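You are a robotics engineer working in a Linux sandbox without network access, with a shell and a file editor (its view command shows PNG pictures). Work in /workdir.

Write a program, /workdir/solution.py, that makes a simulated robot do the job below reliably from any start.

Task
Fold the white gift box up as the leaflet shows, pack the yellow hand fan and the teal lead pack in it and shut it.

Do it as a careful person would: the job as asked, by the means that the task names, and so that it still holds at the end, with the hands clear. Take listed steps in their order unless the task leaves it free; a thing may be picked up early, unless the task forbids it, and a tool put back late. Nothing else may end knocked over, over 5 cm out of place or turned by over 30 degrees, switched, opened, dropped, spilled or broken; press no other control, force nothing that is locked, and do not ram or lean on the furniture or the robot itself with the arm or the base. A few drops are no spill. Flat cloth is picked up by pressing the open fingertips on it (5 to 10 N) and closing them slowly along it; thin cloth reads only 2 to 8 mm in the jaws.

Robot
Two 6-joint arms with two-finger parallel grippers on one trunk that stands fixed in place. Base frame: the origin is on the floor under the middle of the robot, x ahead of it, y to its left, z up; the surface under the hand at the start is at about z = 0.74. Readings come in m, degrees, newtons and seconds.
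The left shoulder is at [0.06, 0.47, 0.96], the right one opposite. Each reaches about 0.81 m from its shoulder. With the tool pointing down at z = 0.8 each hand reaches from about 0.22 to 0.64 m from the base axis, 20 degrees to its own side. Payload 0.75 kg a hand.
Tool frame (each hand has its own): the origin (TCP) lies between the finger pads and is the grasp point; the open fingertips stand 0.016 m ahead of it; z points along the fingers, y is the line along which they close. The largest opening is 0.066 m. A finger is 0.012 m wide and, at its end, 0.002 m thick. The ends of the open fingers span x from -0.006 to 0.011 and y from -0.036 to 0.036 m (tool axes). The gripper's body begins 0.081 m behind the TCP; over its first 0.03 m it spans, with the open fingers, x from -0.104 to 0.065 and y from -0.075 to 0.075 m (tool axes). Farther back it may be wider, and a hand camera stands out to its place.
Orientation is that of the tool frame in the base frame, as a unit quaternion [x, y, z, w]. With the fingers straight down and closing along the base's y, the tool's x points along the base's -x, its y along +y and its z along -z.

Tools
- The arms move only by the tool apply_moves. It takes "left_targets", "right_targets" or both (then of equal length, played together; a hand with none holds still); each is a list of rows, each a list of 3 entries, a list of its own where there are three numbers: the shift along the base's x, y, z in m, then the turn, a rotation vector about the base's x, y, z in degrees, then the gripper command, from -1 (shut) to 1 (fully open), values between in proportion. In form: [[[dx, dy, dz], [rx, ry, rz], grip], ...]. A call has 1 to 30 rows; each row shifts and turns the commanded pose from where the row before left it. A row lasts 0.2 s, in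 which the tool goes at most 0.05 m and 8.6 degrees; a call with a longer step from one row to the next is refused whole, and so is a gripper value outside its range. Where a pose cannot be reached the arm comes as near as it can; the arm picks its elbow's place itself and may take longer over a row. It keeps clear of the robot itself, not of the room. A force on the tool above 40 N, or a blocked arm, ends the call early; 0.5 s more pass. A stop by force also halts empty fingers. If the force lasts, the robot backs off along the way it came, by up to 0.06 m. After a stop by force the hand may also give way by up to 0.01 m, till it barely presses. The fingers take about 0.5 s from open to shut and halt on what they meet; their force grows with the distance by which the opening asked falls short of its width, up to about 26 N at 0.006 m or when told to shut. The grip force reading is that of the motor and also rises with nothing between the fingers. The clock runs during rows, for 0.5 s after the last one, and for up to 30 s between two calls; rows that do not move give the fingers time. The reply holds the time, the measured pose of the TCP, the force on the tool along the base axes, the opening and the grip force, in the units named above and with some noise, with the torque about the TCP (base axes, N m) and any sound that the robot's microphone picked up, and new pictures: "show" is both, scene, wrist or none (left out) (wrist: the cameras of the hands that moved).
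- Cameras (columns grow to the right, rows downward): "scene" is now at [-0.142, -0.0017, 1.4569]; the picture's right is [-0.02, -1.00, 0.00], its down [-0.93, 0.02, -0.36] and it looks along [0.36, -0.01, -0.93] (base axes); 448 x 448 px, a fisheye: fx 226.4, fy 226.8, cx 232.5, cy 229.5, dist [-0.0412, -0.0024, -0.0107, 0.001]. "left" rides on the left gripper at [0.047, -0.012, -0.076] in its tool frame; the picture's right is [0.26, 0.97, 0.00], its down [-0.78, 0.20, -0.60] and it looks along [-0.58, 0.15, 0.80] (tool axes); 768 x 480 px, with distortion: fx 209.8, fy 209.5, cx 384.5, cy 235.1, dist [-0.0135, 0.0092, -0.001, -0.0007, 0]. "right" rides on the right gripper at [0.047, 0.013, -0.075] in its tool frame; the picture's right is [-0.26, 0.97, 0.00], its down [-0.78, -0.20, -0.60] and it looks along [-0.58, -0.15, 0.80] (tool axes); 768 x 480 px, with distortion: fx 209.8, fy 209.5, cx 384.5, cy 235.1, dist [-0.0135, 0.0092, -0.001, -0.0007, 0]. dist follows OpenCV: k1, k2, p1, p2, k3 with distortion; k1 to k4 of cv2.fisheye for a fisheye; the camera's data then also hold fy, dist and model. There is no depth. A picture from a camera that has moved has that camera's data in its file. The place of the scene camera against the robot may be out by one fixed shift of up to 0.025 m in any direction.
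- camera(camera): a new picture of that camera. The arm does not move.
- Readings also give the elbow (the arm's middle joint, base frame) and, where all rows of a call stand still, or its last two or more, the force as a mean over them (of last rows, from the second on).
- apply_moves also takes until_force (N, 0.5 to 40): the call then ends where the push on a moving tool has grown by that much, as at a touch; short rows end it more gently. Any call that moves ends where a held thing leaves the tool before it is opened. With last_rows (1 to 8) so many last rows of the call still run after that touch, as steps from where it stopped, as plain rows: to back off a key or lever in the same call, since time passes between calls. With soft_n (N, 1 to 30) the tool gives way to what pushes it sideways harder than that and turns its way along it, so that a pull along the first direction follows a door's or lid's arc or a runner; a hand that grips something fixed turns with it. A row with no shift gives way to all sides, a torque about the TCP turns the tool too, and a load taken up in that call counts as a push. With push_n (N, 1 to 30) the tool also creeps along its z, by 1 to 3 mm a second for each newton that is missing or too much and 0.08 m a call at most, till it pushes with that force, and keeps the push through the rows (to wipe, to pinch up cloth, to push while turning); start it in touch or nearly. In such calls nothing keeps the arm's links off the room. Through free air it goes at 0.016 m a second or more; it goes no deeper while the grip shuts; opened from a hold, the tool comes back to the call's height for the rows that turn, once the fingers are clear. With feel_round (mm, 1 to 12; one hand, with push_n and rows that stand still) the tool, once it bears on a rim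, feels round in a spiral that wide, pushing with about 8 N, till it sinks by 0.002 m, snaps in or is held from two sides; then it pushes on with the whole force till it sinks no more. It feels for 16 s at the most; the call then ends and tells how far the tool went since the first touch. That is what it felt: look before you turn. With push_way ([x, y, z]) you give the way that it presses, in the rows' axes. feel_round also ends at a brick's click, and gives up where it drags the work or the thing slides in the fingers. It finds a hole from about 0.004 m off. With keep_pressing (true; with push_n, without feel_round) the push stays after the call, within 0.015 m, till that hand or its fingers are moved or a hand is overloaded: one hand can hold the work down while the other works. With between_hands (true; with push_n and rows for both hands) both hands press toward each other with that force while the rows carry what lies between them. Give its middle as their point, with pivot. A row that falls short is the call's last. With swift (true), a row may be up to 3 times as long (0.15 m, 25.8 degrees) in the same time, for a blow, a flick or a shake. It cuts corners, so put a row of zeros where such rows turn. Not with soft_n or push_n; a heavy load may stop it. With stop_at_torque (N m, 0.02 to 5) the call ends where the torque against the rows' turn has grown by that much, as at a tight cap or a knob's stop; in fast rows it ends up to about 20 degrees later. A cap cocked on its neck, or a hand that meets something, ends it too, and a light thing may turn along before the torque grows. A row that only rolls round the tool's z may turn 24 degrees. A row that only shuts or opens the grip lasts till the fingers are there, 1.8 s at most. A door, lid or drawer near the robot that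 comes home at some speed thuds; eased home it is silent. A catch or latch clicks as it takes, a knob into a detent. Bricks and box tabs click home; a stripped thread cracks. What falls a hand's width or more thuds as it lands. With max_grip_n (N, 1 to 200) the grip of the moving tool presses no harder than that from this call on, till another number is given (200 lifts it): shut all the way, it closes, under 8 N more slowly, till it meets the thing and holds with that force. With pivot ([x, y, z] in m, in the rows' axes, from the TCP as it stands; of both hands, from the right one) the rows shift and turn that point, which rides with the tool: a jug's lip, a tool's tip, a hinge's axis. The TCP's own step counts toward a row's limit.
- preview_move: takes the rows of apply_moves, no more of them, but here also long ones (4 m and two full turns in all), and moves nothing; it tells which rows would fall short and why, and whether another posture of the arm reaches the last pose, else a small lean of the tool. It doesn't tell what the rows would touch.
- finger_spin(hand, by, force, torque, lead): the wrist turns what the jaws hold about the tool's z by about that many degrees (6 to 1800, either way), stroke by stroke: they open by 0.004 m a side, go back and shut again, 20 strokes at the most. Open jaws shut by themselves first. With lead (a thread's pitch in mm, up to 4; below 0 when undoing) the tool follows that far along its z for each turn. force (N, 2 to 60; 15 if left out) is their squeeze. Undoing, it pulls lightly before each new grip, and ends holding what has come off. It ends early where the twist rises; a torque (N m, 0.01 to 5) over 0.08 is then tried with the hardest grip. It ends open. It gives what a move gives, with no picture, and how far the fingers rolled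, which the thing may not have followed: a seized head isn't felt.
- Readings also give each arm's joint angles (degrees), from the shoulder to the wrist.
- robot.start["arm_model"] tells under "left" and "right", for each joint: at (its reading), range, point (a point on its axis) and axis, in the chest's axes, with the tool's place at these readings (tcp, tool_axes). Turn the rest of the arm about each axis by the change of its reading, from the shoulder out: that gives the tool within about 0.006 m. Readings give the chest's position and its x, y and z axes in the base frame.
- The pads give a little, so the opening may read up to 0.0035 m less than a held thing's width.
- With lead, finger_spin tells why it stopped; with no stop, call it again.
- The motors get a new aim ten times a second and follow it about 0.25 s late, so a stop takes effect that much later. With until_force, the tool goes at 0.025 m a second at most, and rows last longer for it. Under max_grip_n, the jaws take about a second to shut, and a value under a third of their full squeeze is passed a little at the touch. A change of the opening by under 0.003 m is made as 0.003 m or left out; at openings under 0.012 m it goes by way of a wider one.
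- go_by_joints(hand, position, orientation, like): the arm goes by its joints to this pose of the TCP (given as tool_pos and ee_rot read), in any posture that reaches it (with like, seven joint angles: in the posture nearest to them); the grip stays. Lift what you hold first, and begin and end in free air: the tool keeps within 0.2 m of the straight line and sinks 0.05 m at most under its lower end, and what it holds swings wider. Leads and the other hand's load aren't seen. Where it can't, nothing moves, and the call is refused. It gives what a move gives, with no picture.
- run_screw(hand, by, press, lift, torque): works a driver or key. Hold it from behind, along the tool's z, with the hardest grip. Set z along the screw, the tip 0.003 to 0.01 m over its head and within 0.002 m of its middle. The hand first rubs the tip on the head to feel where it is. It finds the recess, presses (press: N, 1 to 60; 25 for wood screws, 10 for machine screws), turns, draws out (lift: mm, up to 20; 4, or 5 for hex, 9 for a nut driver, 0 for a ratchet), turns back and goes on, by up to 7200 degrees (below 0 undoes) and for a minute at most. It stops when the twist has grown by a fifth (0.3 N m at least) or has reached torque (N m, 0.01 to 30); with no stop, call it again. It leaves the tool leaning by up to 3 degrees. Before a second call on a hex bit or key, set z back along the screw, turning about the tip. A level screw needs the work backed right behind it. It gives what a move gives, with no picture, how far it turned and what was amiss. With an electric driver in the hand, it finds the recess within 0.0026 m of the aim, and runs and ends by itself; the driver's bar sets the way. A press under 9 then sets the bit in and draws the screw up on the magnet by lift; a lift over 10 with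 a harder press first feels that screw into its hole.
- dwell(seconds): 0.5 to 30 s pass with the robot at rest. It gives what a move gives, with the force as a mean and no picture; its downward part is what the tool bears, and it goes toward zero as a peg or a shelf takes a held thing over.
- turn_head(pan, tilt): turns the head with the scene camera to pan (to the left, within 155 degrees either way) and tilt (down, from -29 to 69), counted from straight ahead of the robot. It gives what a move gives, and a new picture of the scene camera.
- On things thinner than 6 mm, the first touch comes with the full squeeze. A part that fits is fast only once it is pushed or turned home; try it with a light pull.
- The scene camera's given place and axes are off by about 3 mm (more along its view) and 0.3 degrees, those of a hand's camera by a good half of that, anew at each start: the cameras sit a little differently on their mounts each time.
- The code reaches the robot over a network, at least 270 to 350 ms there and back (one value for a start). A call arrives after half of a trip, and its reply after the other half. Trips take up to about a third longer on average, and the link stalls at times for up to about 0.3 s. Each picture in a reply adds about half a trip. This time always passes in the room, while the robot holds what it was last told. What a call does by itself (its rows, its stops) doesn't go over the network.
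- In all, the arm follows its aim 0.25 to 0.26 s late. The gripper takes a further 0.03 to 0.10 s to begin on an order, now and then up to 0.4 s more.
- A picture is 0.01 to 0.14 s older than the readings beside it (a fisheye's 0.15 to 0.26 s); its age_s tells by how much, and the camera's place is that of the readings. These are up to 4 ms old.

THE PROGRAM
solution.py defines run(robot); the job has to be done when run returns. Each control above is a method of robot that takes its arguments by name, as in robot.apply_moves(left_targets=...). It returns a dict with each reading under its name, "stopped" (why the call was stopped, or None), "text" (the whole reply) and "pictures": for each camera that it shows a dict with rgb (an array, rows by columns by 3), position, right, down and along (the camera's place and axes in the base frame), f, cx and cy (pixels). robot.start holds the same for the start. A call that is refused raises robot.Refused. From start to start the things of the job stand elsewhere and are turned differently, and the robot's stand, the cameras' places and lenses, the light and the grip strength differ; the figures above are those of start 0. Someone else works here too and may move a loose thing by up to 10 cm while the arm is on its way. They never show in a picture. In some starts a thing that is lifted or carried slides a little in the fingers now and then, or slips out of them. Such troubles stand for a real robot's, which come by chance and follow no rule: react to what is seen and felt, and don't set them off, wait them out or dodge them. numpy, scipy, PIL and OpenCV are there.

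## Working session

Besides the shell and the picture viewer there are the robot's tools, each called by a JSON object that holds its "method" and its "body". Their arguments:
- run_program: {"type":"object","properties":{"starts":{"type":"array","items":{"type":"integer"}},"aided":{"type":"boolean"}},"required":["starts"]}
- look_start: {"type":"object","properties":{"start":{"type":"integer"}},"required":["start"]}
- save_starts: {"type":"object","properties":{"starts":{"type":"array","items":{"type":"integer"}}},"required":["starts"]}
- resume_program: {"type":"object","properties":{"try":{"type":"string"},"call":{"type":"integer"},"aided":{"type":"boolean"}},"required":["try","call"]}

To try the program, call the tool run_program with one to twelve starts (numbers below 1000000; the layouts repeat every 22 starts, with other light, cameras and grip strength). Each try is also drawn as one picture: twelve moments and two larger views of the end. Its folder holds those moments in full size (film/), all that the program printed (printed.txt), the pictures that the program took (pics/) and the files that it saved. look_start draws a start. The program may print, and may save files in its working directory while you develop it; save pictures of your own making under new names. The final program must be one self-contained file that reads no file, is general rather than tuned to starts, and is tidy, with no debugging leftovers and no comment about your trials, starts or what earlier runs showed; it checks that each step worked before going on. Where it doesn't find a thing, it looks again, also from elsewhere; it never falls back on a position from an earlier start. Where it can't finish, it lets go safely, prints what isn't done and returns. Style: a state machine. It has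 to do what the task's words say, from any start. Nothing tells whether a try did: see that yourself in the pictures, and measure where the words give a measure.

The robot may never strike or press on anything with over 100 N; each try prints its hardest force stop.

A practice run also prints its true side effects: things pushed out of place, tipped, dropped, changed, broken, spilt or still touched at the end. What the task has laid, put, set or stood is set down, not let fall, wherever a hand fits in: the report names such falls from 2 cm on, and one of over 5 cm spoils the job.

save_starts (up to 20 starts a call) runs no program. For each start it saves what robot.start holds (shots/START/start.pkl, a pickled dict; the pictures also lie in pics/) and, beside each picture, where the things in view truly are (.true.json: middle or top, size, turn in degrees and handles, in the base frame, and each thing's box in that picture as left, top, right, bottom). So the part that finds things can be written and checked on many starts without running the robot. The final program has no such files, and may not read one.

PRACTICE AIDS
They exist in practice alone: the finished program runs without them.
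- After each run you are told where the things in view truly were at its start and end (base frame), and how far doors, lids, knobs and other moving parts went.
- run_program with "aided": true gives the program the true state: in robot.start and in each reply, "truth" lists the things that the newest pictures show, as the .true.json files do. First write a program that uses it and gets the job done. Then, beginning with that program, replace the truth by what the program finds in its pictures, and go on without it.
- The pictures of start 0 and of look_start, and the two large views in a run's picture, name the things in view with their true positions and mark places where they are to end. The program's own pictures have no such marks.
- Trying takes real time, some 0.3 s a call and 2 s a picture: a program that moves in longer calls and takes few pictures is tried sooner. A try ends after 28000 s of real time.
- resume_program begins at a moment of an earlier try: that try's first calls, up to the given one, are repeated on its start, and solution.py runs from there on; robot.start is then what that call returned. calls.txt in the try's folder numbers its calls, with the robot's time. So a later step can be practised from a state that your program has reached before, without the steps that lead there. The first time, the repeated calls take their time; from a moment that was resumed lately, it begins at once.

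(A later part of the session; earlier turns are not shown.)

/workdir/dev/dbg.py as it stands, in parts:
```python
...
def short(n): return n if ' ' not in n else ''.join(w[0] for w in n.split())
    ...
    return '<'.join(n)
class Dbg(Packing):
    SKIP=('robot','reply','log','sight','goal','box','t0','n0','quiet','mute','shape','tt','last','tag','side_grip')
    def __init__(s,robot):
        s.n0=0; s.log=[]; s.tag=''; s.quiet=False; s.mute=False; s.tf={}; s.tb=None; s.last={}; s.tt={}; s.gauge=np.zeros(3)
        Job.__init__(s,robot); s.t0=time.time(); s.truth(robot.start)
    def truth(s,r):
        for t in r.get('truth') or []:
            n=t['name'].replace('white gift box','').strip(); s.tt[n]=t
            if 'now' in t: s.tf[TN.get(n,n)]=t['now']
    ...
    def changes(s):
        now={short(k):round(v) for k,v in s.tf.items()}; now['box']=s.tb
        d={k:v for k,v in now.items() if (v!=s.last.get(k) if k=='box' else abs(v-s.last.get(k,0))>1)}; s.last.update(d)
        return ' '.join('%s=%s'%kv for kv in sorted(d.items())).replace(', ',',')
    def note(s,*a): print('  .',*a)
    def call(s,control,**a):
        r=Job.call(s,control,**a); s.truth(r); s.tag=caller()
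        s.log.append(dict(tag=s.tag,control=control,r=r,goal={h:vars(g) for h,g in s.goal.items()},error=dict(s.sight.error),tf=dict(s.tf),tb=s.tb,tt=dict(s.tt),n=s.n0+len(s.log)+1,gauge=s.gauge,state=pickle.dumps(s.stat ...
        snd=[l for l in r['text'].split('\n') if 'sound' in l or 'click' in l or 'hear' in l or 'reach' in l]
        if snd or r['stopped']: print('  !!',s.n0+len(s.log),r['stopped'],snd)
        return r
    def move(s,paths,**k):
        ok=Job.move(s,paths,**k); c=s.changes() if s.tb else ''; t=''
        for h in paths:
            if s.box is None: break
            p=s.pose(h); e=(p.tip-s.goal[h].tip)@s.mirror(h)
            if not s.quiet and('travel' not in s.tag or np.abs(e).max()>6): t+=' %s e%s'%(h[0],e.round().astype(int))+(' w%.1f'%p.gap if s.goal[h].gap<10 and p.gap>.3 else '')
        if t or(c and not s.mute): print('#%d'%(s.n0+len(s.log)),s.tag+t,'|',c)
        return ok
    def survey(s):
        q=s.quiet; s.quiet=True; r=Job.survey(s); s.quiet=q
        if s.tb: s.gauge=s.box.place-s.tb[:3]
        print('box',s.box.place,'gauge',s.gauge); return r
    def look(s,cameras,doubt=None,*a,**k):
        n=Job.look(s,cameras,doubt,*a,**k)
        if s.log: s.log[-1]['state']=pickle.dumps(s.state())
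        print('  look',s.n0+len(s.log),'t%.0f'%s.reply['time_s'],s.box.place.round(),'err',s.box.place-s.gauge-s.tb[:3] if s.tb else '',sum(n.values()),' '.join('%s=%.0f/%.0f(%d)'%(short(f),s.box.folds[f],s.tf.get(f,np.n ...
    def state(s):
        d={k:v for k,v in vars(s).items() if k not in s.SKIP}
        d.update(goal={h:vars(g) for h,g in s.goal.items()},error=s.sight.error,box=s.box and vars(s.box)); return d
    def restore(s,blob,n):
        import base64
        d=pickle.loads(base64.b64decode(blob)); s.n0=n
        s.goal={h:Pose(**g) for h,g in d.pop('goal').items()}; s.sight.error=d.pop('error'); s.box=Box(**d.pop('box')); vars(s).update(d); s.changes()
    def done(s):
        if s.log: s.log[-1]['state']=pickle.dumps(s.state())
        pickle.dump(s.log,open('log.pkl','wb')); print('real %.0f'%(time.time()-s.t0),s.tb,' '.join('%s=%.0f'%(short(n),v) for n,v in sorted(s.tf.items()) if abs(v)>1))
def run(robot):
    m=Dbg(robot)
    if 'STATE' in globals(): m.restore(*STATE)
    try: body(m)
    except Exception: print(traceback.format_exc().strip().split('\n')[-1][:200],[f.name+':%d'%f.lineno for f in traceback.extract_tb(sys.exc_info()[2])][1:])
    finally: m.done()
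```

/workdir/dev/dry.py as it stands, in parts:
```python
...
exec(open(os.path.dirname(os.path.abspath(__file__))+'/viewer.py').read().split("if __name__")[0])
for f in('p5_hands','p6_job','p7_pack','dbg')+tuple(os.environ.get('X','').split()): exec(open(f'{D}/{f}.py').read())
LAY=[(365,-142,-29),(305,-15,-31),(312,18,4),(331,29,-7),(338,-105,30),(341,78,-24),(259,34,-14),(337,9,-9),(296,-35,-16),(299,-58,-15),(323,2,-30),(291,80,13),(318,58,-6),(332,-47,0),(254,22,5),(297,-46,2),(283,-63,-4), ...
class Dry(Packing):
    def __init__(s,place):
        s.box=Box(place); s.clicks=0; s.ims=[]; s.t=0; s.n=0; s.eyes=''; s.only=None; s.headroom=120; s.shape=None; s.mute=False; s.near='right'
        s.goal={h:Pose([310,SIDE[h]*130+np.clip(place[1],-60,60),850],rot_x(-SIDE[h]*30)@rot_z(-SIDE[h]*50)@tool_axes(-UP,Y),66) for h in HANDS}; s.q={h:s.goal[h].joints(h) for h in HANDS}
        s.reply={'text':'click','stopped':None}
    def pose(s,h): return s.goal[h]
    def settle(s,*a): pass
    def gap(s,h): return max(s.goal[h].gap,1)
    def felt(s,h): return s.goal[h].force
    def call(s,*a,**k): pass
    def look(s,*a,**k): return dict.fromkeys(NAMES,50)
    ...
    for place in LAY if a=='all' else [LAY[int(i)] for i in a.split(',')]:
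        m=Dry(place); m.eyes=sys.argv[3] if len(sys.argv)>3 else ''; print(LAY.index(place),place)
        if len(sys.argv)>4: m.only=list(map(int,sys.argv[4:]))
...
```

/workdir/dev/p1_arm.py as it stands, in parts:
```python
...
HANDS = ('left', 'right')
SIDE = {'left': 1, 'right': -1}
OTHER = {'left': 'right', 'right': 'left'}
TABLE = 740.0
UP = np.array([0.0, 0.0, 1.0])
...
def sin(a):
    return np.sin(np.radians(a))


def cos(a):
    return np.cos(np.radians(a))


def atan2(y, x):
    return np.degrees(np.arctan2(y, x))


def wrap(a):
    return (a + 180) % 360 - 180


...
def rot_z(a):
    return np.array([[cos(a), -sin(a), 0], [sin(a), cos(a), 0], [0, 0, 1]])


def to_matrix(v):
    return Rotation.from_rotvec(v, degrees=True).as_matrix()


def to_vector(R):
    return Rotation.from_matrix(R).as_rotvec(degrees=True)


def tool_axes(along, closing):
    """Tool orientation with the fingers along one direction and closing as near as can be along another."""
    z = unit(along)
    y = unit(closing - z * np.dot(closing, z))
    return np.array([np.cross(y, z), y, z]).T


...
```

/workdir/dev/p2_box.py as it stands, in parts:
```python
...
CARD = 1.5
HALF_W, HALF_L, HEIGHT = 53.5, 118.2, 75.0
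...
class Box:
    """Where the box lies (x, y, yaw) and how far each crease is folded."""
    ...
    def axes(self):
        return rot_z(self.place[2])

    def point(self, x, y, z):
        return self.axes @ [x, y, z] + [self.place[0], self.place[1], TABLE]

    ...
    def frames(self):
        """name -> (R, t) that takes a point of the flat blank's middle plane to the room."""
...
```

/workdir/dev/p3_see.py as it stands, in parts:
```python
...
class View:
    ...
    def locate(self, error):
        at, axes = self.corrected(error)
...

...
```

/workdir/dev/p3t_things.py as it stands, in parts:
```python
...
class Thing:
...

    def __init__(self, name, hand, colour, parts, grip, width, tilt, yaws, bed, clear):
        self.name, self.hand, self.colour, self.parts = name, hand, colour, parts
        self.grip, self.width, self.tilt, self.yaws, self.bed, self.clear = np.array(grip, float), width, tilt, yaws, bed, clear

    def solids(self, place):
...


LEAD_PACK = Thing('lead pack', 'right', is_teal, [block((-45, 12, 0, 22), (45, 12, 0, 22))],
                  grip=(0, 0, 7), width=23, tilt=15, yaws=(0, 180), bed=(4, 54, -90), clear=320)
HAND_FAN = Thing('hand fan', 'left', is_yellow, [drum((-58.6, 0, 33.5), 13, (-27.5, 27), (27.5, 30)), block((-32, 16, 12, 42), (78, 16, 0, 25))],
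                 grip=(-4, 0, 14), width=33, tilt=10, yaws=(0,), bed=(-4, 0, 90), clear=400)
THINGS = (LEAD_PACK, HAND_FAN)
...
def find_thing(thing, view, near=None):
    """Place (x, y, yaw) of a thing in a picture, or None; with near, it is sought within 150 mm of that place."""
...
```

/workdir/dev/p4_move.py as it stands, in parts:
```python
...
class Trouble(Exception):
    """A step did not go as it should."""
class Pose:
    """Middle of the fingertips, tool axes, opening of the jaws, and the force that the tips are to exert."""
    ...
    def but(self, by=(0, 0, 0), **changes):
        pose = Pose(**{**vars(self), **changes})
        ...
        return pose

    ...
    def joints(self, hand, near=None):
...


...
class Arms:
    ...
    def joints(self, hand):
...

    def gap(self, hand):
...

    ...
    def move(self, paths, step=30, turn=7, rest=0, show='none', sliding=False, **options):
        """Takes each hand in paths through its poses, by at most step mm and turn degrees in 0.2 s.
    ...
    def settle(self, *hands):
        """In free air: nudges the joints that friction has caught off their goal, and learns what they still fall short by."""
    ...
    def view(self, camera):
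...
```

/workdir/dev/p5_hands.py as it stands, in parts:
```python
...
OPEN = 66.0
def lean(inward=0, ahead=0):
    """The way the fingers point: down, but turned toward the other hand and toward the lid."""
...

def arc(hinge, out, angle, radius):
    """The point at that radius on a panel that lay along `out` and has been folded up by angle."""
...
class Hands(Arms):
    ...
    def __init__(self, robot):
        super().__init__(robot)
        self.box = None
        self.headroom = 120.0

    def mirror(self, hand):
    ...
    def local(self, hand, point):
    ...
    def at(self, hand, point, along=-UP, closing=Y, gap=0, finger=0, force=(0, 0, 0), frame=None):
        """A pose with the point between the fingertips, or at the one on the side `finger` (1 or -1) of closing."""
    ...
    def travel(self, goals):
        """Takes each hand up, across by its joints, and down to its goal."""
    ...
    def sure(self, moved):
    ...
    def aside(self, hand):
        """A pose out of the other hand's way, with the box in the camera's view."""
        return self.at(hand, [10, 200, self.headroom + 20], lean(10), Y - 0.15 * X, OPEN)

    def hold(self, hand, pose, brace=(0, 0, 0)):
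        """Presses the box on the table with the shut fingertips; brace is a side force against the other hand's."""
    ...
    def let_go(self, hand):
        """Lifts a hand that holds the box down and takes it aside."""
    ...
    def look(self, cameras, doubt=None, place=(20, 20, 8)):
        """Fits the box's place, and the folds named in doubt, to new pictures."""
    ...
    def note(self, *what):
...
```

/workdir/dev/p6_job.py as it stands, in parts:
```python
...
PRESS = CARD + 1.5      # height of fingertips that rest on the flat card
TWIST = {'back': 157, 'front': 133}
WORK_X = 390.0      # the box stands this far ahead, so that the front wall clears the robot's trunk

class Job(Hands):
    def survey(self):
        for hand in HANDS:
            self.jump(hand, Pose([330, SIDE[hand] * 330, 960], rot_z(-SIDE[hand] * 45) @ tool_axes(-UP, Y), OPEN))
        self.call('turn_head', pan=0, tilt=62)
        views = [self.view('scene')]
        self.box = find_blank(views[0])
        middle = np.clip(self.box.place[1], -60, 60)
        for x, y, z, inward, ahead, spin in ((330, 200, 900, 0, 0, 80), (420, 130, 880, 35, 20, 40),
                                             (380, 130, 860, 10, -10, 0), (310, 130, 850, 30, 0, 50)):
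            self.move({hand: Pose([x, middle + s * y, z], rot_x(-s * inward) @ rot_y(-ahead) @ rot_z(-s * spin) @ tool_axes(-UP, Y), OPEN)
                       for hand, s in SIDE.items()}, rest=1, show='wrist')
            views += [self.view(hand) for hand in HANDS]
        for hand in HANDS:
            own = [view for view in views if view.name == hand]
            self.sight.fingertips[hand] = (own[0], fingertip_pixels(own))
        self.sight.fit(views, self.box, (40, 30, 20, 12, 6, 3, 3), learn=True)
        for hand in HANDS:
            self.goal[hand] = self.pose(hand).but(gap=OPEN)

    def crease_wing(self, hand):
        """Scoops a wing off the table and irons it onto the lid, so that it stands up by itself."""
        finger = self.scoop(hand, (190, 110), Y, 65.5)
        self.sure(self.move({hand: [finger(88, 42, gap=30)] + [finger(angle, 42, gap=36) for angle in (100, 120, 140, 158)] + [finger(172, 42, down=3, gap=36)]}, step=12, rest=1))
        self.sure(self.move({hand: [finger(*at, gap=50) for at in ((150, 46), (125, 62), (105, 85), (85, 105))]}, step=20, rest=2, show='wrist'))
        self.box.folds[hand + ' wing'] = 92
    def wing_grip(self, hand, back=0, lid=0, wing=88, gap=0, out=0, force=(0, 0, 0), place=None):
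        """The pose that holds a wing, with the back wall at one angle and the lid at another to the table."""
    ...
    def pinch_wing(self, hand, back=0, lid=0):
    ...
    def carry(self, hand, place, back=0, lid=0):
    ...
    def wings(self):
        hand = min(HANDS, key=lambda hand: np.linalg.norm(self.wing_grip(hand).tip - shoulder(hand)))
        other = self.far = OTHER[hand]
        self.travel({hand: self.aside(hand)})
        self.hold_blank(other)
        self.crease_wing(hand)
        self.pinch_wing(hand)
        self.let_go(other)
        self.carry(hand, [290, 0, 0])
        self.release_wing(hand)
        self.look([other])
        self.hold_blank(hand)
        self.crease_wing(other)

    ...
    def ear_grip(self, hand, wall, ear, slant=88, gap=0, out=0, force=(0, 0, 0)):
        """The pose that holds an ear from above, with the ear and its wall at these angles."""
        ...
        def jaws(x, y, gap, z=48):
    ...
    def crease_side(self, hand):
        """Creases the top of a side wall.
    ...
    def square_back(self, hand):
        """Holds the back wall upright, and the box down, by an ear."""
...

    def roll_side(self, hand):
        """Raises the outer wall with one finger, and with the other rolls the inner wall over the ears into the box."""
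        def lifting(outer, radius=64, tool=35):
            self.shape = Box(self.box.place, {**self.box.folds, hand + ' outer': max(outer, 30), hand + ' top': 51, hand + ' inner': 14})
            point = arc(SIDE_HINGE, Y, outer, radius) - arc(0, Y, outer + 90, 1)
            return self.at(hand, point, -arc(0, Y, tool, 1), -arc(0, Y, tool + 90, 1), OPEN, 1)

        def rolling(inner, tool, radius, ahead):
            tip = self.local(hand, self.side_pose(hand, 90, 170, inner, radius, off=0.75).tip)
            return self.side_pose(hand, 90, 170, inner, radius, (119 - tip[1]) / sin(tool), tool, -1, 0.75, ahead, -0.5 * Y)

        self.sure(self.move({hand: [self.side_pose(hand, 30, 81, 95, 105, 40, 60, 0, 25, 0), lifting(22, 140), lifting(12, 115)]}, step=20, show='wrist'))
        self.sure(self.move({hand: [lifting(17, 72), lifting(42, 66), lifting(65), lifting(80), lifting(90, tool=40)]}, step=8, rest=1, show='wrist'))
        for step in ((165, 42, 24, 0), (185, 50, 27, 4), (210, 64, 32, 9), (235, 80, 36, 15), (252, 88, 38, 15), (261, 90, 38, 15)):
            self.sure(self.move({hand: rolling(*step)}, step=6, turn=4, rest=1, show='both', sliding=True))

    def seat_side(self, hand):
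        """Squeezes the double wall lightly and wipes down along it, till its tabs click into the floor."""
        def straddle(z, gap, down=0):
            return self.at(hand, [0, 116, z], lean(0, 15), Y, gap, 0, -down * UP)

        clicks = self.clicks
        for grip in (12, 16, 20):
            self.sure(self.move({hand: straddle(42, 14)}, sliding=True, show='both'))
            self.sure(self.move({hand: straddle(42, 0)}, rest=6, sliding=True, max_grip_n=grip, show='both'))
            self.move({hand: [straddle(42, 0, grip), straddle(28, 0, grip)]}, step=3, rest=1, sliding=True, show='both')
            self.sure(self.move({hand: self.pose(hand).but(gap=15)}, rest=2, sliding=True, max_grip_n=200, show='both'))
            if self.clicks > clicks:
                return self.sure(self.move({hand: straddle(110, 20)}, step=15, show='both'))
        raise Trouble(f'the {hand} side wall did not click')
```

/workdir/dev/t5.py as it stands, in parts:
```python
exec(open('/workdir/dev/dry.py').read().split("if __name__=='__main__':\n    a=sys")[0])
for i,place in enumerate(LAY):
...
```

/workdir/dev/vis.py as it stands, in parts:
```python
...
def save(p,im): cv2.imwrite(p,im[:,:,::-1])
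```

```bash
cd /workdir; cat > dev/p7_pack.py <<'E'
# ---------------------------------------------------------------- packing

TRUNK_X = 180.0     # the robot's trunk overhangs the table as far as this


class Packing(Job):

    def seek(self, thing):
        """Where a thing lies, as the scene camera sees it, or else the hands' cameras from several places."""
        for lookout in (None, (380, 400), (470, 220), (330, 520), (380, 140)):
            if lookout:
                self.travel({hand: Pose([lookout[0], s * lookout[1], TABLE + 200], rot_z(-s * 45) @ tool_axes(-UP, Y), OPEN)
                             for hand, s in SIDE.items()})
            for camera in ('scene',) + HANDS:
                place = find_thing(thing, self.view(camera))
                if place is not None:
                    return place
        raise Trouble(f'the {thing.name} is nowhere to be seen')

    def thing_grip(self, thing, place, flip, gap, rise=0):
        """The pose that holds a thing which lies at place (x, y, yaw); flip (1 or -1) tells which way round the hand is."""
        R = rot_z(place[2])
        return Pose([place[0], place[1], TABLE + rise] + R @ thing.grip, tool_axes(R @ lean(0, -thing.tilt), R @ Y * flip), gap)

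    def strain(self, hand, pose):
        """How ill a pose suits the arm: a wrist near its stop, a stretched elbow, or a gripper near the trunk."""
        q = pose.joints(hand)
        if q is None:
            return 1000
        corners = pose.tip + np.array([[-104, 0, -104], [65, 0, -88], [0, 75, -94], [0, -75, -94]]) @ pose.axes.T
        room = np.hypot(np.maximum(corners[:, 0] - TRUNK_X, 0), np.maximum(corners[:, 2] - TABLE - 90, 0)).min()
        return abs(q[5]) / 10 + 10 * max(abs(q[5]) - 160, 0) + 5 * max(45 - q[2], 0) + 5 * max(30 - room, 0)

    def best_way(self, hand, thing, place, goals):
        """The place as it is taken, the goal and the flip that suit the arm best."""
        ways = [(place + [0, 0, turn], goal, flip) for turn in thing.yaws for goal in goals for flip in (1, -1)]
        return min(ways, key=lambda way: sum(self.strain(hand, self.thing_grip(thing, at, way[2], 0)) for at in way[:2]))

    def take(self, thing, goals):
        """Picks a thing up so that it can be set down at one of the goals. Gives the hand, that goal and the flip."""
        place = self.places[thing]
        for _ in range(6):
            hand = 'left' if place[1] > 0 else 'right'
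            place, goal, flip = self.best_way(hand, thing, place, goals)
            grip = partial(self.thing_grip, thing, place, flip)
            above = grip(OPEN, 62)
            if np.linalg.norm(above.tip - self.goal[hand].tip) > 45 or np.linalg.norm(to_vector(above.axes @ self.goal[hand].axes.T)) > 25:
                self.travel({hand: above})
            seen = find_thing(thing, self.view(hand), place)
            if seen is None:
                self.travel({hand: self.aside(hand)})
                place = self.seek(thing)
                continue
            turn = wrap((seen[2] - place[2]) * len(thing.yaws)) / len(thing.yaws)
            moved, place = np.linalg.norm(seen[:2] - place[:2]), np.array([*seen[:2], place[2] + turn])
            self.places[thing] = place
            self.note('seen', thing.name, place, moved, turn)
            if moved > 30 or abs(turn) > 15:
                continue
            grip = partial(self.thing_grip, thing, place, flip)
            self.sure(self.move({hand: grip(OPEN, 45)}))
            self.settle(hand)
            self.sure(self.move({hand: [grip(OPEN), grip(0)]}, step=12, rest=4))
            self.note('width', self.gap(hand))
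            if self.holds(hand, thing):
                return hand, goal, flip
            self.sure(self.move({hand: [grip(OPEN), grip(OPEN), grip(OPEN, 62)]}, step=15))
        raise Trouble(f'the {thing.name} could not be picked up')

    def holds(self, hand, thing):
        return abs(self.gap(hand) - thing.width) < 7

    def bear(self, hand, thing, path, **options):
        """Moves a held thing, and makes sure that it is still in the jaws."""
        self.sure(self.move({hand: path}, **options))
        if not self.holds(hand, thing):
            raise Trouble(f'the {thing.name} has slipped out of the jaws')

    def in_the_way(self, thing):
        """Whether a thing lies where the hands will work, or where the blank passes on its way to the middle."""
        points = np.vstack(thing.solids(self.places[thing]))
        boxes = [Box(self.box.place + (MIDDLE - self.box.place) * share) for share in np.linspace(0, 1, 6)]
        swept = any((np.abs(box.local(points)[:, :2]) < [80, 295]).all(1).any() for box in boxes)
        return swept or np.abs(points[:, 1]).min() < thing.clear

    def park(self, thing):
        """Carries a thing, low over the table, out of the way."""
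        s = np.sign(self.places[thing][1])
        hand, goal, flip = self.take(thing, [np.array([420, s * (thing.clear + 55), yaw]) for yaw in (0, 180)])
        place, width = self.places[thing], self.gap(hand)
        a, b = (self.thing_grip(thing, at, flip, 0) for at in (place, goal))
        turn = wrap(goal[2] - place[2])
        turn += 360 * round((SIDE[hand] * (b.joints(hand) - a.joints(hand)) @ [-1, 0, 0, 0, 0, 1] - turn) / 360)
        path = [self.thing_grip(thing, place + np.array([*(goal - place)[:2], turn]) * share, flip, 0, 16) for share in np.linspace(0, 1, 7)]
        self.bear(hand, thing, path[0], step=8)
        self.bear(hand, thing, path[1:], step=25)
        self.settle(hand)
        self.bear(hand, thing, b.but(UP), step=5, rest=1)
        self.sure(self.move({hand: b.but(UP, gap=width + 10)}, rest=2))
        self.sure(self.move({hand: [b.but(UP, gap=OPEN), b.but(70 * UP, gap=OPEN)]}, step=20))
        self.places[thing] = goal

    def pack(self, thing):
        hand, goal, flip = self.take(thing, [np.array([*self.box.point(*thing.bed[:2], 0)[:2], self.box.place[2] + thing.bed[2]])])
        width = self.gap(hand)

        def grip(gap, rise):
            return self.thing_grip(thing, goal, flip, gap, rise + CARD)

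        self.bear(hand, thing, self.goal[hand].but(15 * UP), step=6)
        self.travel({hand: grip(0, 95)})
        self.bear(hand, thing, [grip(0, 40), grip(0, 10)], step=12, rest=1)
        self.bear(hand, thing, grip(0, 1), step=3, rest=1)
        self.sure(self.move({hand: grip(width + 8, 1)}, rest=2))
        if thing is LEAD_PACK:
            way = self.box.axes @ X
            self.sure(self.move({hand: [grip(width + 8, 24), grip(0, 24).but(-22 * way)]}, step=10, rest=2))
            self.sure(self.move({hand: [grip(0, 2).but(-22 * way), grip(0, 2).but(12 * way), grip(0, 2)]}, step=6))
        pose = self.goal[hand]
        self.sure(self.move({hand: pose.but(-pose.axes[:, 2] * 20 + 80 * UP)}, step=15, rest=1))
        self.travel({hand: self.aside(hand)})


E
cat > dev/p8_lid.py <<'E'
# ---------------------------------------------------------------- shutting

LID_HINGE, LID = np.array([HALF_W, 0, HEIGHT + CARD / 2]), 104.5


class Shutting(Packing):

    def lid_shape(self, lid, flap):
        """The box with its lid at this angle to the table, and the flap folded so far."""
        self.shape = Box(self.box.place, {**self.box.folds, 'lid': lid - self.box.folds['back'], 'flap': flap})
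        return self.shape.frames()

    def flap_grip(self, hand, lid, flap, gap=0, out=0):
        return self.at(hand, [233 + 38, 95 + out, 0], -Y, UP, gap, frame=self.lid_shape(lid, flap)['flap'])

    def roof_pose(self, hand, point, tool, gap, finger, force):
        """Jaws over the edge between lid and flap, with the front (1) or the rear (-1) fingertip at the point."""
        return self.at(hand, point + 2.3 * UP, arc(0, X, tool, 1) * cos(22) - Y * sin(22), arc(0, X, tool - 90, 1), gap, finger, force)

    def on_flap(self, hand, lid, flap, reach, push=0):
        """The open jaws astride lid and flap, with the front fingertip on the flap."""
        self.lid_shape(lid, flap)
        inward = arc(0, X, lid + flap + 90, 1)
        tip = arc(arc(LID_HINGE - 30 * Y, X, lid, LID), X, lid + flap, reach) - inward * CARD / 2
        return self.roof_pose(hand, tip, 270, OPEN, 1, inward * push)

    def on_lid(self, hand, lid, tool, reach, push=0):
        self.lid_shape(lid, 90 + (180 - lid) * 0.6)
        inward = arc(0, X, lid + 90, 1)
        return self.roof_pose(hand, arc(LID_HINGE - 30 * Y, X, lid, reach) - inward * CARD / 2, tool, OPEN, -1, inward * push)

    def roof_angles(self, hand):
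        """The lid's angle to the table and the flap's fold, if both fingertips touch."""
        def touching(hinge, tip):
            x, _, z = tip - hinge
            return atan2(z, x) % 360 + atan2(2.7, np.hypot(x, z))

        pose = self.pose(hand)
        front, rear = sorted((self.box.local(pose.tip + s * pose.axes[:, 1] * pose.gap / 2) for s in (1, -1)), key=lambda tip: tip[0])
        lid = touching(LID_HINGE, rear)
        return lid, touching(arc(LID_HINGE, X, lid, LID), front) - lid

    def swing_lid(self, hand='left'):
        """Lifts the lid by a wing, takes it over by the flap, and swings it over the box while folding the flap."""
        other, grip = OTHER[hand], partial(self.flap_grip, hand)
        self.pinch_wing(other, 90, self.box.folds['lid'] + self.box.folds['back'])
        self.sure(self.move({other: [self.wing_grip(other, 90, angle, 92) for angle in (20, 40, 55)]}, step=10, rest=1))
        self.box.folds['lid'] = -36
        self.look(['scene', hand], {'lid': 5})
        self.travel({hand: grip(55, 0, 60, 45)})
        self.sure(self.move({hand: [grip(55, 0, 60), grip(55, 0)]}, step=12, rest=3))
        if self.gap(hand) < 0.4:
            raise Trouble('the flap is not in the jaws')
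        self.sure(self.move({other: [self.wing_grip(other, 90, 55, 92, 40), self.wing_grip(other, 90, 55, 92, 40, 60)]}, step=15))
        rim = self.at(other, [-45, 108, HEIGHT + 7.5], lean(67), -X)
        self.sure(self.move({other: [self.at(other, [-30, 140, 170], lean(30), -X), rim.but(10 * UP)]}, rest=1))
        self.settle(other)
        self.sure(self.move({other: [rim, rim.but(force=-11 * UP)]}, step=4, rest=1))
        for angles in ((75, 20), (95, 50), (108, 75), (116, 98), (108, 75), (102, 58)):
            self.sure(self.move({hand: grip(*angles)}, step=10, rest=1))
        self.sure(self.move({hand: [grip(100, 54, 50), grip(100, 54, 50, 45)]}, step=15, rest=1))
        self.box.folds.update(lid=10, flap=47)

    def tuck_flap(self, hand='left', target=120):
        """Squeezes flap and lid together till the flap clears the front wall, lowers them, and presses the lid shut."""
        other, on_flap, on_lid = OTHER[hand], partial(self.on_flap, hand), partial(self.on_lid, hand)
        self.look(('scene',) + HANDS, {'lid': 5, 'flap': 5}, (5, 5, 2))
        first = on_flap(self.box.folds['lid'] + 90, self.box.folds['flap'], 58)
        self.sure(self.move({hand: [self.goal[hand].but(60 * UP), first.but(30 * UP), first.but(15 * UP)]}, rest=1))
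        self.settle(hand)
        for step in ((101, 50, 58), (110, 58, 58, 0.6), (117, 70, 57, 1.1), (119, 85, 56, 1.7), (120, 100, 54, 2.1)):
            self.sure(self.move({hand: on_flap(*step)}, step=6, rest=1, sliding=True))
        for _ in range(4):
            lid, flap = self.roof_angles(hand)
            self.note('roof', lid, flap)
            if flap > target - 3:
                break
            squeeze = max(3.1, 0.55 * (target - flap))
            self.sure(self.move({hand: self.goal[hand].but(gap=self.goal[hand].gap - squeeze, force=self.box.axes @ [0.8, 0, -1.5])}, rest=2, sliding=True))
        rim, roof = self.goal[other].but(force=(0, 0, 0)), self.goal[hand].but(force=-1.5 * UP)
        self.sure(self.move({hand: roof, other: [rim, rim.but(self.mirror(other) @ [0, 40, 30])]}, step=15, sliding=True))
        lid, hinge = self.roof_angles(hand)[0], self.box.point(*LID_HINGE)
        for angle in np.linspace(lid, 153, 4)[1:]:
            turn = to_matrix(self.box.axes @ Y * (lid - angle))
            self.sure(self.move({hand: roof.but(tip=hinge + turn @ (roof.tip - hinge), axes=turn @ roof.axes)}, step=6, rest=1, sliding=True))
            self.note('roof', *self.roof_angles(hand))
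        for step in ((155, 286, 62, 1.5), (158, 280, 75, 1.5), (165, 275, 80, 1.5), (175, 272, 80, 2), (180, 270, 80, 4), (180, 270, 80, 10)):
            self.sure(self.move({hand: on_lid(*step)}, step=6, rest=1, sliding=True))
        self.sure(self.move({hand: self.goal[hand].but(60 * UP, force=(0, 0, 0))}, step=10, rest=2))
        self.box.folds.update(lid=90, flap=90)
        self.travel({hand: self.aside(hand) for hand in HANDS})


E
python3 - <<'E'
p='dev/p5_hands.py'; s=open(p).read()
s=s.replace("""        return self.at(hand, [10, 200, self.headroom + 20], lean(10), Y - 0.15 * X, OPEN)
""","""        x, y, _ = self.box.place
        frame = (np.eye(3), np.array([x, y if y * SIDE[hand] > 0 else 0, TABLE]))
        return self.at(hand, [10, 200, self.headroom + 20], lean(10), Y - 0.15 * X, OPEN, frame=frame)
""")
s=s.replace("""        self.box = None
        self.headroom""","""        self.box, self.places = None, {}
        self.headroom""")
open(p,'w').write(s)
p='dev/p6_job.py'; s=open(p).read()
s=s.replace("self.carry(hand, [290, 0, 0])","self.carry(hand, MIDDLE)")
s=s.replace("WORK_X = 390.0 ","MIDDLE = np.array([290.0, 0, 0])\nWORK_X = 390.0 ")
s=s.replace(", show='wrist')",")").replace(", show='both')",")").replace(", show='both',",",")
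s=s.replace("""        self.sure(self.move({hand: [lifting(17, 72), lifting(42, 66), lifting(65), lifting(80), lifting(90, tool=40)]}, step=8, rest=1))
""","""        self.sure(self.move({hand: [lifting(17, 72), lifting(42, 66), lifting(65), lifting(80)]}, step=8, rest=1))
        if square:
            self.let_go(OTHER[hand])
            self.look([OTHER[hand]], {'front': 8, 'back': 8, 'lid': 8, OTHER[hand] + ' back ear': 8, OTHER[hand] + ' front ear': 8})
            self.square_back(OTHER[hand])
        self.sure(self.move({hand: lifting(90, tool=40)}, step=8, rest=1))
""").replace("def roll_side(self, hand):","def roll_side(self, hand, square):")
s+='''
    def side(self, hand, first):
        other = OTHER[hand]
        self.hold(other, self.at(other, [0, 45, PRESS], lean(10), -X), -1.5 * Y)
        self.crease_side(hand)
        self.roll_side(hand, first)
        self.seat_side(hand)
        self.box.folds.update({f'{hand} {panel}': 90 for panel in ('outer', 'top', 'inner', 'front ear', 'back ear')}, front=90, back=90)
        if first:
            self.sure(self.move({other: [self.ear_grip(other, 'back', 86, 90, gap, out) for gap, out in ((0, 0), (22, 0), (22, 45))]}, step=15))
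        else:
            self.sure(self.move({other: [self.pose(other).but(gap=0), self.pose(other).but(15 * UP, gap=0)]}))
        self.travel({hand: self.aside(hand) for hand in HANDS})
        self.look(HANDS, {'lid': 8, 'left wing': 8, 'right wing': 8})


'''
open(p,'w').write(s)
E
sed -n 1,30p runs/053_start2/printed.txt | cut -c1-130 >/dev/null; ls runs | tail -16; cat runs/052_start2/printed.txt | cut -c1-150 | head -30; grep -n "^def body" -A14 runs/057_start2/*.py 2>/dev/null | tail -16; ls runs/057_start2
```

```text
050_start2
051_start2
052_start2
053_start2
054_start2
055_start2
056_start2
057_start2
058_start2
059_start2
060_start2
061_start2
062_start2
063_start2
064_start2
065_start2
#119  l e[-1  2 -2] | 
#120  l e[ 0  3 -5] | li=32 lo=44 lt=59
#121 let_go r e[0 2 2] | 
  look 122 t346 [393.  -2.   2.] err [-1.1 -1.1  0.3] 132 front=90/90(0) back=69/75(11) lid=-84/-86(6) rbe=84/82(7) rfe=88/85(14)
#124 square_bac r e[ 1 -1  1] w0.8 | lo=41 rbe=84
#125 square_bac r e[4 0 7] w0.8 | back=92 box=(392,1,2.0,1) lbe=88 li=34 lt=61
#126  l e[-1  3 -6] | box=(392,0,2.0,1) li=27 lo=86 lt=52
#127  l e[-1  1 -2] | box=(385,-3,5.0,1) li=31 lt=59 rbe=88
#128  l e[ 0  1 -1] | box=(385,-3,4.0,1) li=43 lo=84 lt=63
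#129  l e[0 0 0] | box=(384,-3,4.0,1) li=67 lo=86 lt=60
#130  l e[-2 -2 -2] | li=85 lo=88 lt=66
#131  l e[-2 -1 -1] | box=(384,-2,4.0,1) lbe=90 lfe=90 li=82 lt=87
#132  l e[-2 -4  2] | box=(383,-2,4.0,0) li=87 lo=90 lt=84
  !! 133 stopped in row 2 (left hand): the held thing left the tool; the commanded pose is now the measured one []
#135 jump<recover l e[0 0 0] w5.7 | box=(383,-3,3.0,0) li=108 lt=72
#136  l e[ 0 -4  2] w5.7 | box=(384,-3,3.0,0)
#137  l e[ 0 -4  2] w5.7 | li=106 lt=74
#138  l e[ 0 -4  2] w5.7 | li=103 lt=78
#139  l e[-1 -4  1] w6.0 | li=97 lt=84
real 85 (384, -3, 3.0, 0) back=91 front=90 lbe=90 lfe=90 li=97 lo=90 lt=84 lw=89 lid=-86 rbe=87 rfe=85 rw=81
1055:def body(m):
1056-    h='right'; o='left'; m.quiet=False
1057-    m.move({h:m.pose(h).but(gap=22)},rest=2); m.move({h:m.goal[h].but(50*UP),o:m.goal[o].but(100*UP)})
1058-    m.travel({k:m.aside(k) for k in HANDS},rest=1,show='wrist')
1059-    m.box.folds.update({'front':90,'back':90,'left outer':90,'left top':90,'left inner':90,'left front ear':90,'left back ear':90})
1060-    m.look(HANDS,{'lid':8,'right back ear':8,'right front ear':8})
1061-    m.hold(o, 0, 45, lean(10), -X, -1.5 * Y)
1062-    m.crease_side(h); m.roll_side(h); m.seat_side(h); m.let_go(o)
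1063-    m.travel({k:m.aside(k) for k in HANDS},rest=1,show='both')
1064-    m.box.folds.update({'right outer':90,'right top':90,'right inner':90,'right front ear':90,'right back ear':90})
1065-    m.look(HANDS,{'lid':8,'right wing':8,'left wing':8,'flap':8})
calls.txt
film
film.png
log.pkl
pics
printed.txt
solution.py
```

```bash
cd /workdir; grep -n "^def body" -A22 runs/052_start2/solution.py | tail -24 | cut -c1-200; grep -n "^def body" -A12 runs/053_start2/solution.py | tail -13| cut -c1-200; cat runs/057_start2/printed.txt | cut -c1-130 | sed -n 13,45p
```

```text
1025:def body(m):
1026-    h='left'; o='right'; m.quiet=False
1027-    def lifting(outer, radius=64, tool=35, gap=OPEN):
1028-        m.shape = Box(m.box.place, {**m.box.folds, h + ' outer': outer, h + ' top': 51, h + ' inner': 14})
1029-        point = arc(SIDE_HINGE, Y, outer, radius) - arc(0, Y, outer + 90, 1)
1030-        return m.at(h, point, -arc(0, Y, tool, 1), -arc(0, Y, tool + 90, 1), gap, 1)
1031-    def rolling(inner, tool, radius, ahead, slack=0):
1032-        tip = m.local(h, m.side_pose(h, 90, 170, inner, radius, off=0.75).tip)
1033-        return m.side_pose(h, 90, 170, inner, radius, (119 + slack - tip[1]) / sin(tool), tool, -1, 0.75, ahead, -0.5 * Y)
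1034-    m.move({h:[m.side_pose(h, 30, 81, 95, 105, 40, 60, 0, 20, 0), lifting(22, 130), lifting(20, 105)]}, step=15,show='both')
1035-    m.move({h:[lifting(20,80),lifting(42,68)]},step=8,rest=1,show='both')
1036-    m.let_go(o); m.look([o],{'front':8,'back':8,'lid':8,'right back ear':8,'right front ear':8}); m.square_back(o)
1037-    m.move({h:[lifting(65), lifting(80), lifting(90, tool=40)]},step=8,rest=1,show='both')
1038-    for step in ((165, 42, 24, 0), (185, 50, 27, 4), (210, 64, 32, 9), (235, 80, 38, 15), (255, 88, 44, 15), (264, 90, 48, 15), (270, 90, 48, 15)):
1039-        m.move({h: rolling(*step)}, step=6, turn=4, rest=1, show='both') or m.move({h: rolling(*step)}, step=6, turn=4, rest=1, show='both')
1040-    g=m.goal[h]
1041-    for d in (3,6,10): m.move({h:g.but(force=-d*UP)},rest=2,show='both')
1025:def body(m):
1026-    h='left'; o='right'; m.quiet=False
1027-    g=m.goal[h]
1028-    m.move({h:g.but(force=-14*UP)},rest=2,show='both')
1029-    m.move({h:g.but(force=-14*UP,gap=0)},rest=4,show='both')
1030-    m.move({h:g.but(force=-18*UP,gap=0)},rest=2,show='both')
1031-    m.move({h:g.but(force=0*UP,gap=0)},rest=2,show='both')
1032-    m.move({h:m.side_pose(h,90,180,270,48,30,90,0,-2,15)},rest=3,show='both')
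#158 crease_sid r e[ 1 -1  2] w1.3 | rbe=82 rfe=86 ri=15 ro=7 rt=84
#159 crease_sid r e[ 1 -1  1] | back=88 ri=23 ro=32 rt=44
#160 crease_sid r e[0 1 0] | 
#161 roll_side r e[-3  2 -2] | 
#162 roll_side r e[ 0  3 -2] | rbe=89 rfe=89 ri=34 ro=88
#163 roll_side r e[ 1  1 -1] | rt=46
#164 roll_side r e[-1  0  0] | ri=43 ro=90 rt=54
#165 roll_side r e[ 1  0 -2] | box=(385,3,1.0,0) ri=58 rt=66
#166 roll_side r e[-1  0 -1] | ri=70 rt=79
#167 roll_side r e[-1  0 -1] | ri=77 rt=86
#168 roll_side r e[-1 -1  0] | ri=83
#169 seat_side r e[-1 -3 -2] | ri=88 rt=83
#170 seat_side r e[ 0 -1  0] w5.7 | ri=106 rt=74
  !! 171 None ['heard: click, click']
#171 seat_side r e[-2 -1 -1] w6.3 | ri=92 rt=88
#172 seat_side r e[0 1 0] | rt=86
#173 seat_side r e[1 2 0] | box=(385,2,1.0,0)
#174 let_go l e[ 1  0 -4] | 
  look 176 t480 [389.  -0.   0.] err [-0.5 -0.5 -0.1] 190 lid=-87/-85(6) rw=93/81(11) lw=95/89(15) flap=1/0(8)
real 127 (385, 2, 1.0, 0) back=89 front=89 lbe=90 lfe=90 li=92 lo=90 lt=87 lw=89 lid=-85 rbe=90 rfe=90 ri=93 ro=90 rt=86 rw=81
```

```bash
cd /workdir; python3 - <<'E'
p='dev/p6_job.py'; s=open(p).read()
s=s.replace("""[lifting(17, 72), lifting(42, 66), lifting(65), lifting(80)]""","""[lifting(17, 72), lifting(42, 66)]""")
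s=s.replace("""self.move({hand: lifting(90, tool=40)}, step=8""","""self.move({hand: [lifting(65), lifting(80), lifting(90, tool=40)]}, step=8""")
s=s.replace("""        self.call('turn_head', pan=0, tilt=62)
        views = [self.view('scene')]
""","""        self.call('turn_head', pan=0, tilt=62)
        views = [self.view(camera) for camera in ('scene',) + HANDS]
        overviews = list(views)
        views = views[:1]
""")
s=s.replace("""                       for hand, s in SIDE.items()}, rest=1)""","""                       for hand, s in SIDE.items()}, rest=1, show='wrist')""")
s=s.replace("""            self.goal[hand] = self.pose(hand).but(gap=OPEN)
""","""            self.goal[hand] = self.pose(hand).but(gap=OPEN)
        for view in overviews:
            view.locate(self.sight.error[view.name])
        for thing in THINGS:
            found = (find_thing(thing, view) for view in overviews)
            self.places[thing] = next((place for place in found if place is not None), None)
""")
open(p,'w').write(s)

p='dev/dbg.py'; s=open(p).read()
s=s.replace("class Dbg(Packing):","""OUT=[]
def log(*a): OUT.append(' '.join(map(str,a)))
class Dbg(Shutting):""")
s=s.replace("def note(s,*a): print(","def note(s,*a): log(").replace("print('  !!'","log('  !!'").replace("print('#%d'","log('#%d'").replace("print('box'","log('box'").replace("print('  look'","log('  look'")
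s=s.replace("""        now={short(k):round(v) for k,v in s.tf.items()}; now['box']=s.tb
        d={k:v for k,v in now.items() if (v!=s.last.get(k) if k=='box' else""","""        now={short(k):round(v) for k,v in s.tf.items()}; now['box']=s.tb
        for n,t in s.tt.items():
            if 'fan' in n or 'pack' in n: now[n.split()[-1]]=tuple(round(c*1000) for c in t['centre'])+(round(t['yaw']),round(t.get('tilt') or 0))
        d={k:v for k,v in now.items() if (v!=s.last.get(k) if k in('box','fan','pack') else""")
s=s.replace("""box=s.box and vars(s.box)); return d""","""box=s.box and vars(s.box),places={t.name:p for t,p in s.places.items()}); return d""")
s=s.replace("vars(s).update(d); s.changes()","vars(s).update(d); s.places={t:d.get('places',{}).get(t.name) for t in THINGS}; s.changes()")
s=s.replace("""        pickle.dump(s.log,open('log.pkl','wb')); print(""","""        pickle.dump(s.log,open('log.pkl','wb')); open('dbg.txt','w').write('\\n'.join(OUT)+'\\n'); print('n%d'%(s.n0+len(s.log)),""")
s=s.replace("""    def done(s):""","""    def stage(s,name,*a):
        log('==',name,*a,s.n0+len(s.log),'t%.0f'%s.reply['time_s']); s.at_stage=name
        getattr(s,name)(*a)
        if s.log: s.log[-1]['state']=pickle.dumps(s.state())
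    def done(s):""")
s=s.replace("except Exception: print(traceback.format_exc().strip().split('\\n')[-1][:200],","except Exception: print(traceback.format_exc().strip().split('\\n')[-1][:200],")
open(p,'w').write(s)
for p in('dev/dry.py',):
    s=open(p).read(); s=s.replace("'p7_pack',","'p7_pack','p8_lid',").replace("class Dry(Packing)","class Dry(Shutting)").replace("s.near='right'","s.near='right'; s.places={}")
    s=s.replace("    def settle(s,*a): pass","""    def settle(s,*a): pass
    def stage(s,n,*a): getattr(s,n)(*a)
    def view(s,c): return s
    def holds(s,*a): return True""")
    s=s.replace("class Dry(","""TH=[((522,285,-55),(353,-448,29)),((439,250,139),(326,-320,-145)),((448,446,-15),(440,-285,-155)),((549,343,13),(421,-259,108)),((510,328,47),(312,-442,-11)),((553,484,107),(510,-275,-106)),((428,422,74),(420,-283,80)),((540,305,-92),(391,-346,-88)),((388,401,90),(542,-295,-152)),((451,248,-67),(295,-485,-116)),((339,397,154),(363,-354,-33)),((433,377,113),(486,-211,34)),((437,383,13),(570,-195,61)),((507,245,-12),(480,-331,77)),((250,371,147),(374,-389,-11)),((504,304,-79),(413,-484,146)),((380,341,-58),(405,-329,-14)),((514,338,-45),(490,-234,69)),((450,432,-149),(424,-341,107)),((431,339,126),(320,-406,152)),((406,406,-71),(278,-391,-70)),((312,425,110),(352,-410,-48))]
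def find_thing(t,m,near=None): return m.places[t]
class Dry(""")
    s=s.replace("m=Dry(place); m.eyes","m=Dry(place); m.places=dict(zip((HAND_FAN,LEAD_PACK),np.array(TH[LAY.index(place)],float))); m.eyes")
    open(p,'w').write(s)
p='dev/p7_pack.py'; s=open(p).read()
s=s.replace('''    def park(self, thing):''','''    def clear_table(self):
        for thing in THINGS:
            if self.places[thing] is None:
                self.places[thing] = self.seek(thing)
            if self.in_the_way(thing):
                self.park(thing)

    def park(self, thing):''')
open(p,'w').write(s)
E
cat > dev/b1.py <<'E'
def body(m):
    S=m.stage
    S('survey'); S('clear_table'); S('wings'); S('back_wall'); S('front_wall'); S('ears','back'); S('ears','front'); S('squeeze_front_ears')
    S('side','left',True); S('side','right',False); S('pack',LEAD_PACK); S('pack',HAND_FAN); S('swing_lid'); S('tuck_flap')
    m.call('dwell',seconds=5); m.look(HANDS+('scene',))
E
sed -i 's/    def __init__(self, name, hand, colour, parts, grip, width, tilt, yaws, bed, clear):/    def __init__(self, name, colour, parts, grip, width, tilt, yaws, bed, clear):/; s/self.name, self.hand, self.colour, self.parts = name, hand, colour, parts/self.name, self.colour, self.parts = name, colour, parts/; s/Thing(.lead pack., .right., /Thing('"'lead pack'"', /; s/Thing(.hand fan., .left., /Thing('"'hand fan'"', /' dev/p3t_things.py
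dev/dall 0,1,2,3,4,5,6,7,8,9,10,11,12,13,14,15,16,17,18,19,20,21 clear_table
```

```text
0 (365, -142, -29)
1 (305, -15, -31)
2 (312, 18, 4)
3 (331, 29, -7)
4 (338, -105, 30)
5 (341, 78, -24)
6 (259, 34, -14)
7 (337, 9, -9)
8 (296, -35, -16)
9 (299, -58, -15)
10 (323, 2, -30)
11 (291, 80, 13)
12 (318, 58, -6)
13 (332, -47, 0)
14 (254, 22, 5)
  3 take<park {left singular: 8, lf-1/plate: 7.2, lcam/plate: 0.0, lrail/plate: 12.1}
  4 bear<park {left singular: 10, lcam/plate: 15.8}
  5 bear<park {left singular: 14}
15 (297, -46, 2)
16 (283, -63, -4)
17 (281, 18, -10)
18 (287, -13, -6)
19 (329, -56, 24)
20 (282, -70, -24)
21 (286, -5, -23)
```

```bash
cd /workdir; python3 - <<'E'
from PIL import Image
import glob
a=Image.open(glob.glob('shots/14/pics/*scene*.png')[0]).convert('RGB').crop((0,120,448,448)).resize((896,656),Image.LANCZOS); a.save('v.png')
E
grep -n "def hand_solids" -A12 dev/viewer.py | cut -c1-220
```

```text
13:def hand_solids(pose,hand=None):
14-    p=pose.tip-pose.axes@TIP; S={k:v@pose.axes.T+p for k,v in parts(pose.gap).items()}
15-    if hand:
16-        q=pose.joints(hand,np.array([50,30,90,0,60,0]))
17-        if q is not None:
18-            e,w,R,ax=chain(hand,q); c=cub((-25,25),(-25,25),(-25,25)); S['fore']=np.vstack([c+e,c+w])
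19-    return S
20-def box_solids(box):
21-    return {n:np.vstack([np.c_[PANELS[n][3],np.full(len(PANELS[n][3]),z)] for z in(-.75,.75)])@R.T+t for n,(R,t) in box.frames().items()}
22-def dist(A,B):
23-    """GJK-like (Frank-Wolfe) distance between convex point sets; 0 when they overlap"""
24-    x=A.mean(0)-B.mean(0); S=[]
25-    from scipy.optimize import nnls
```

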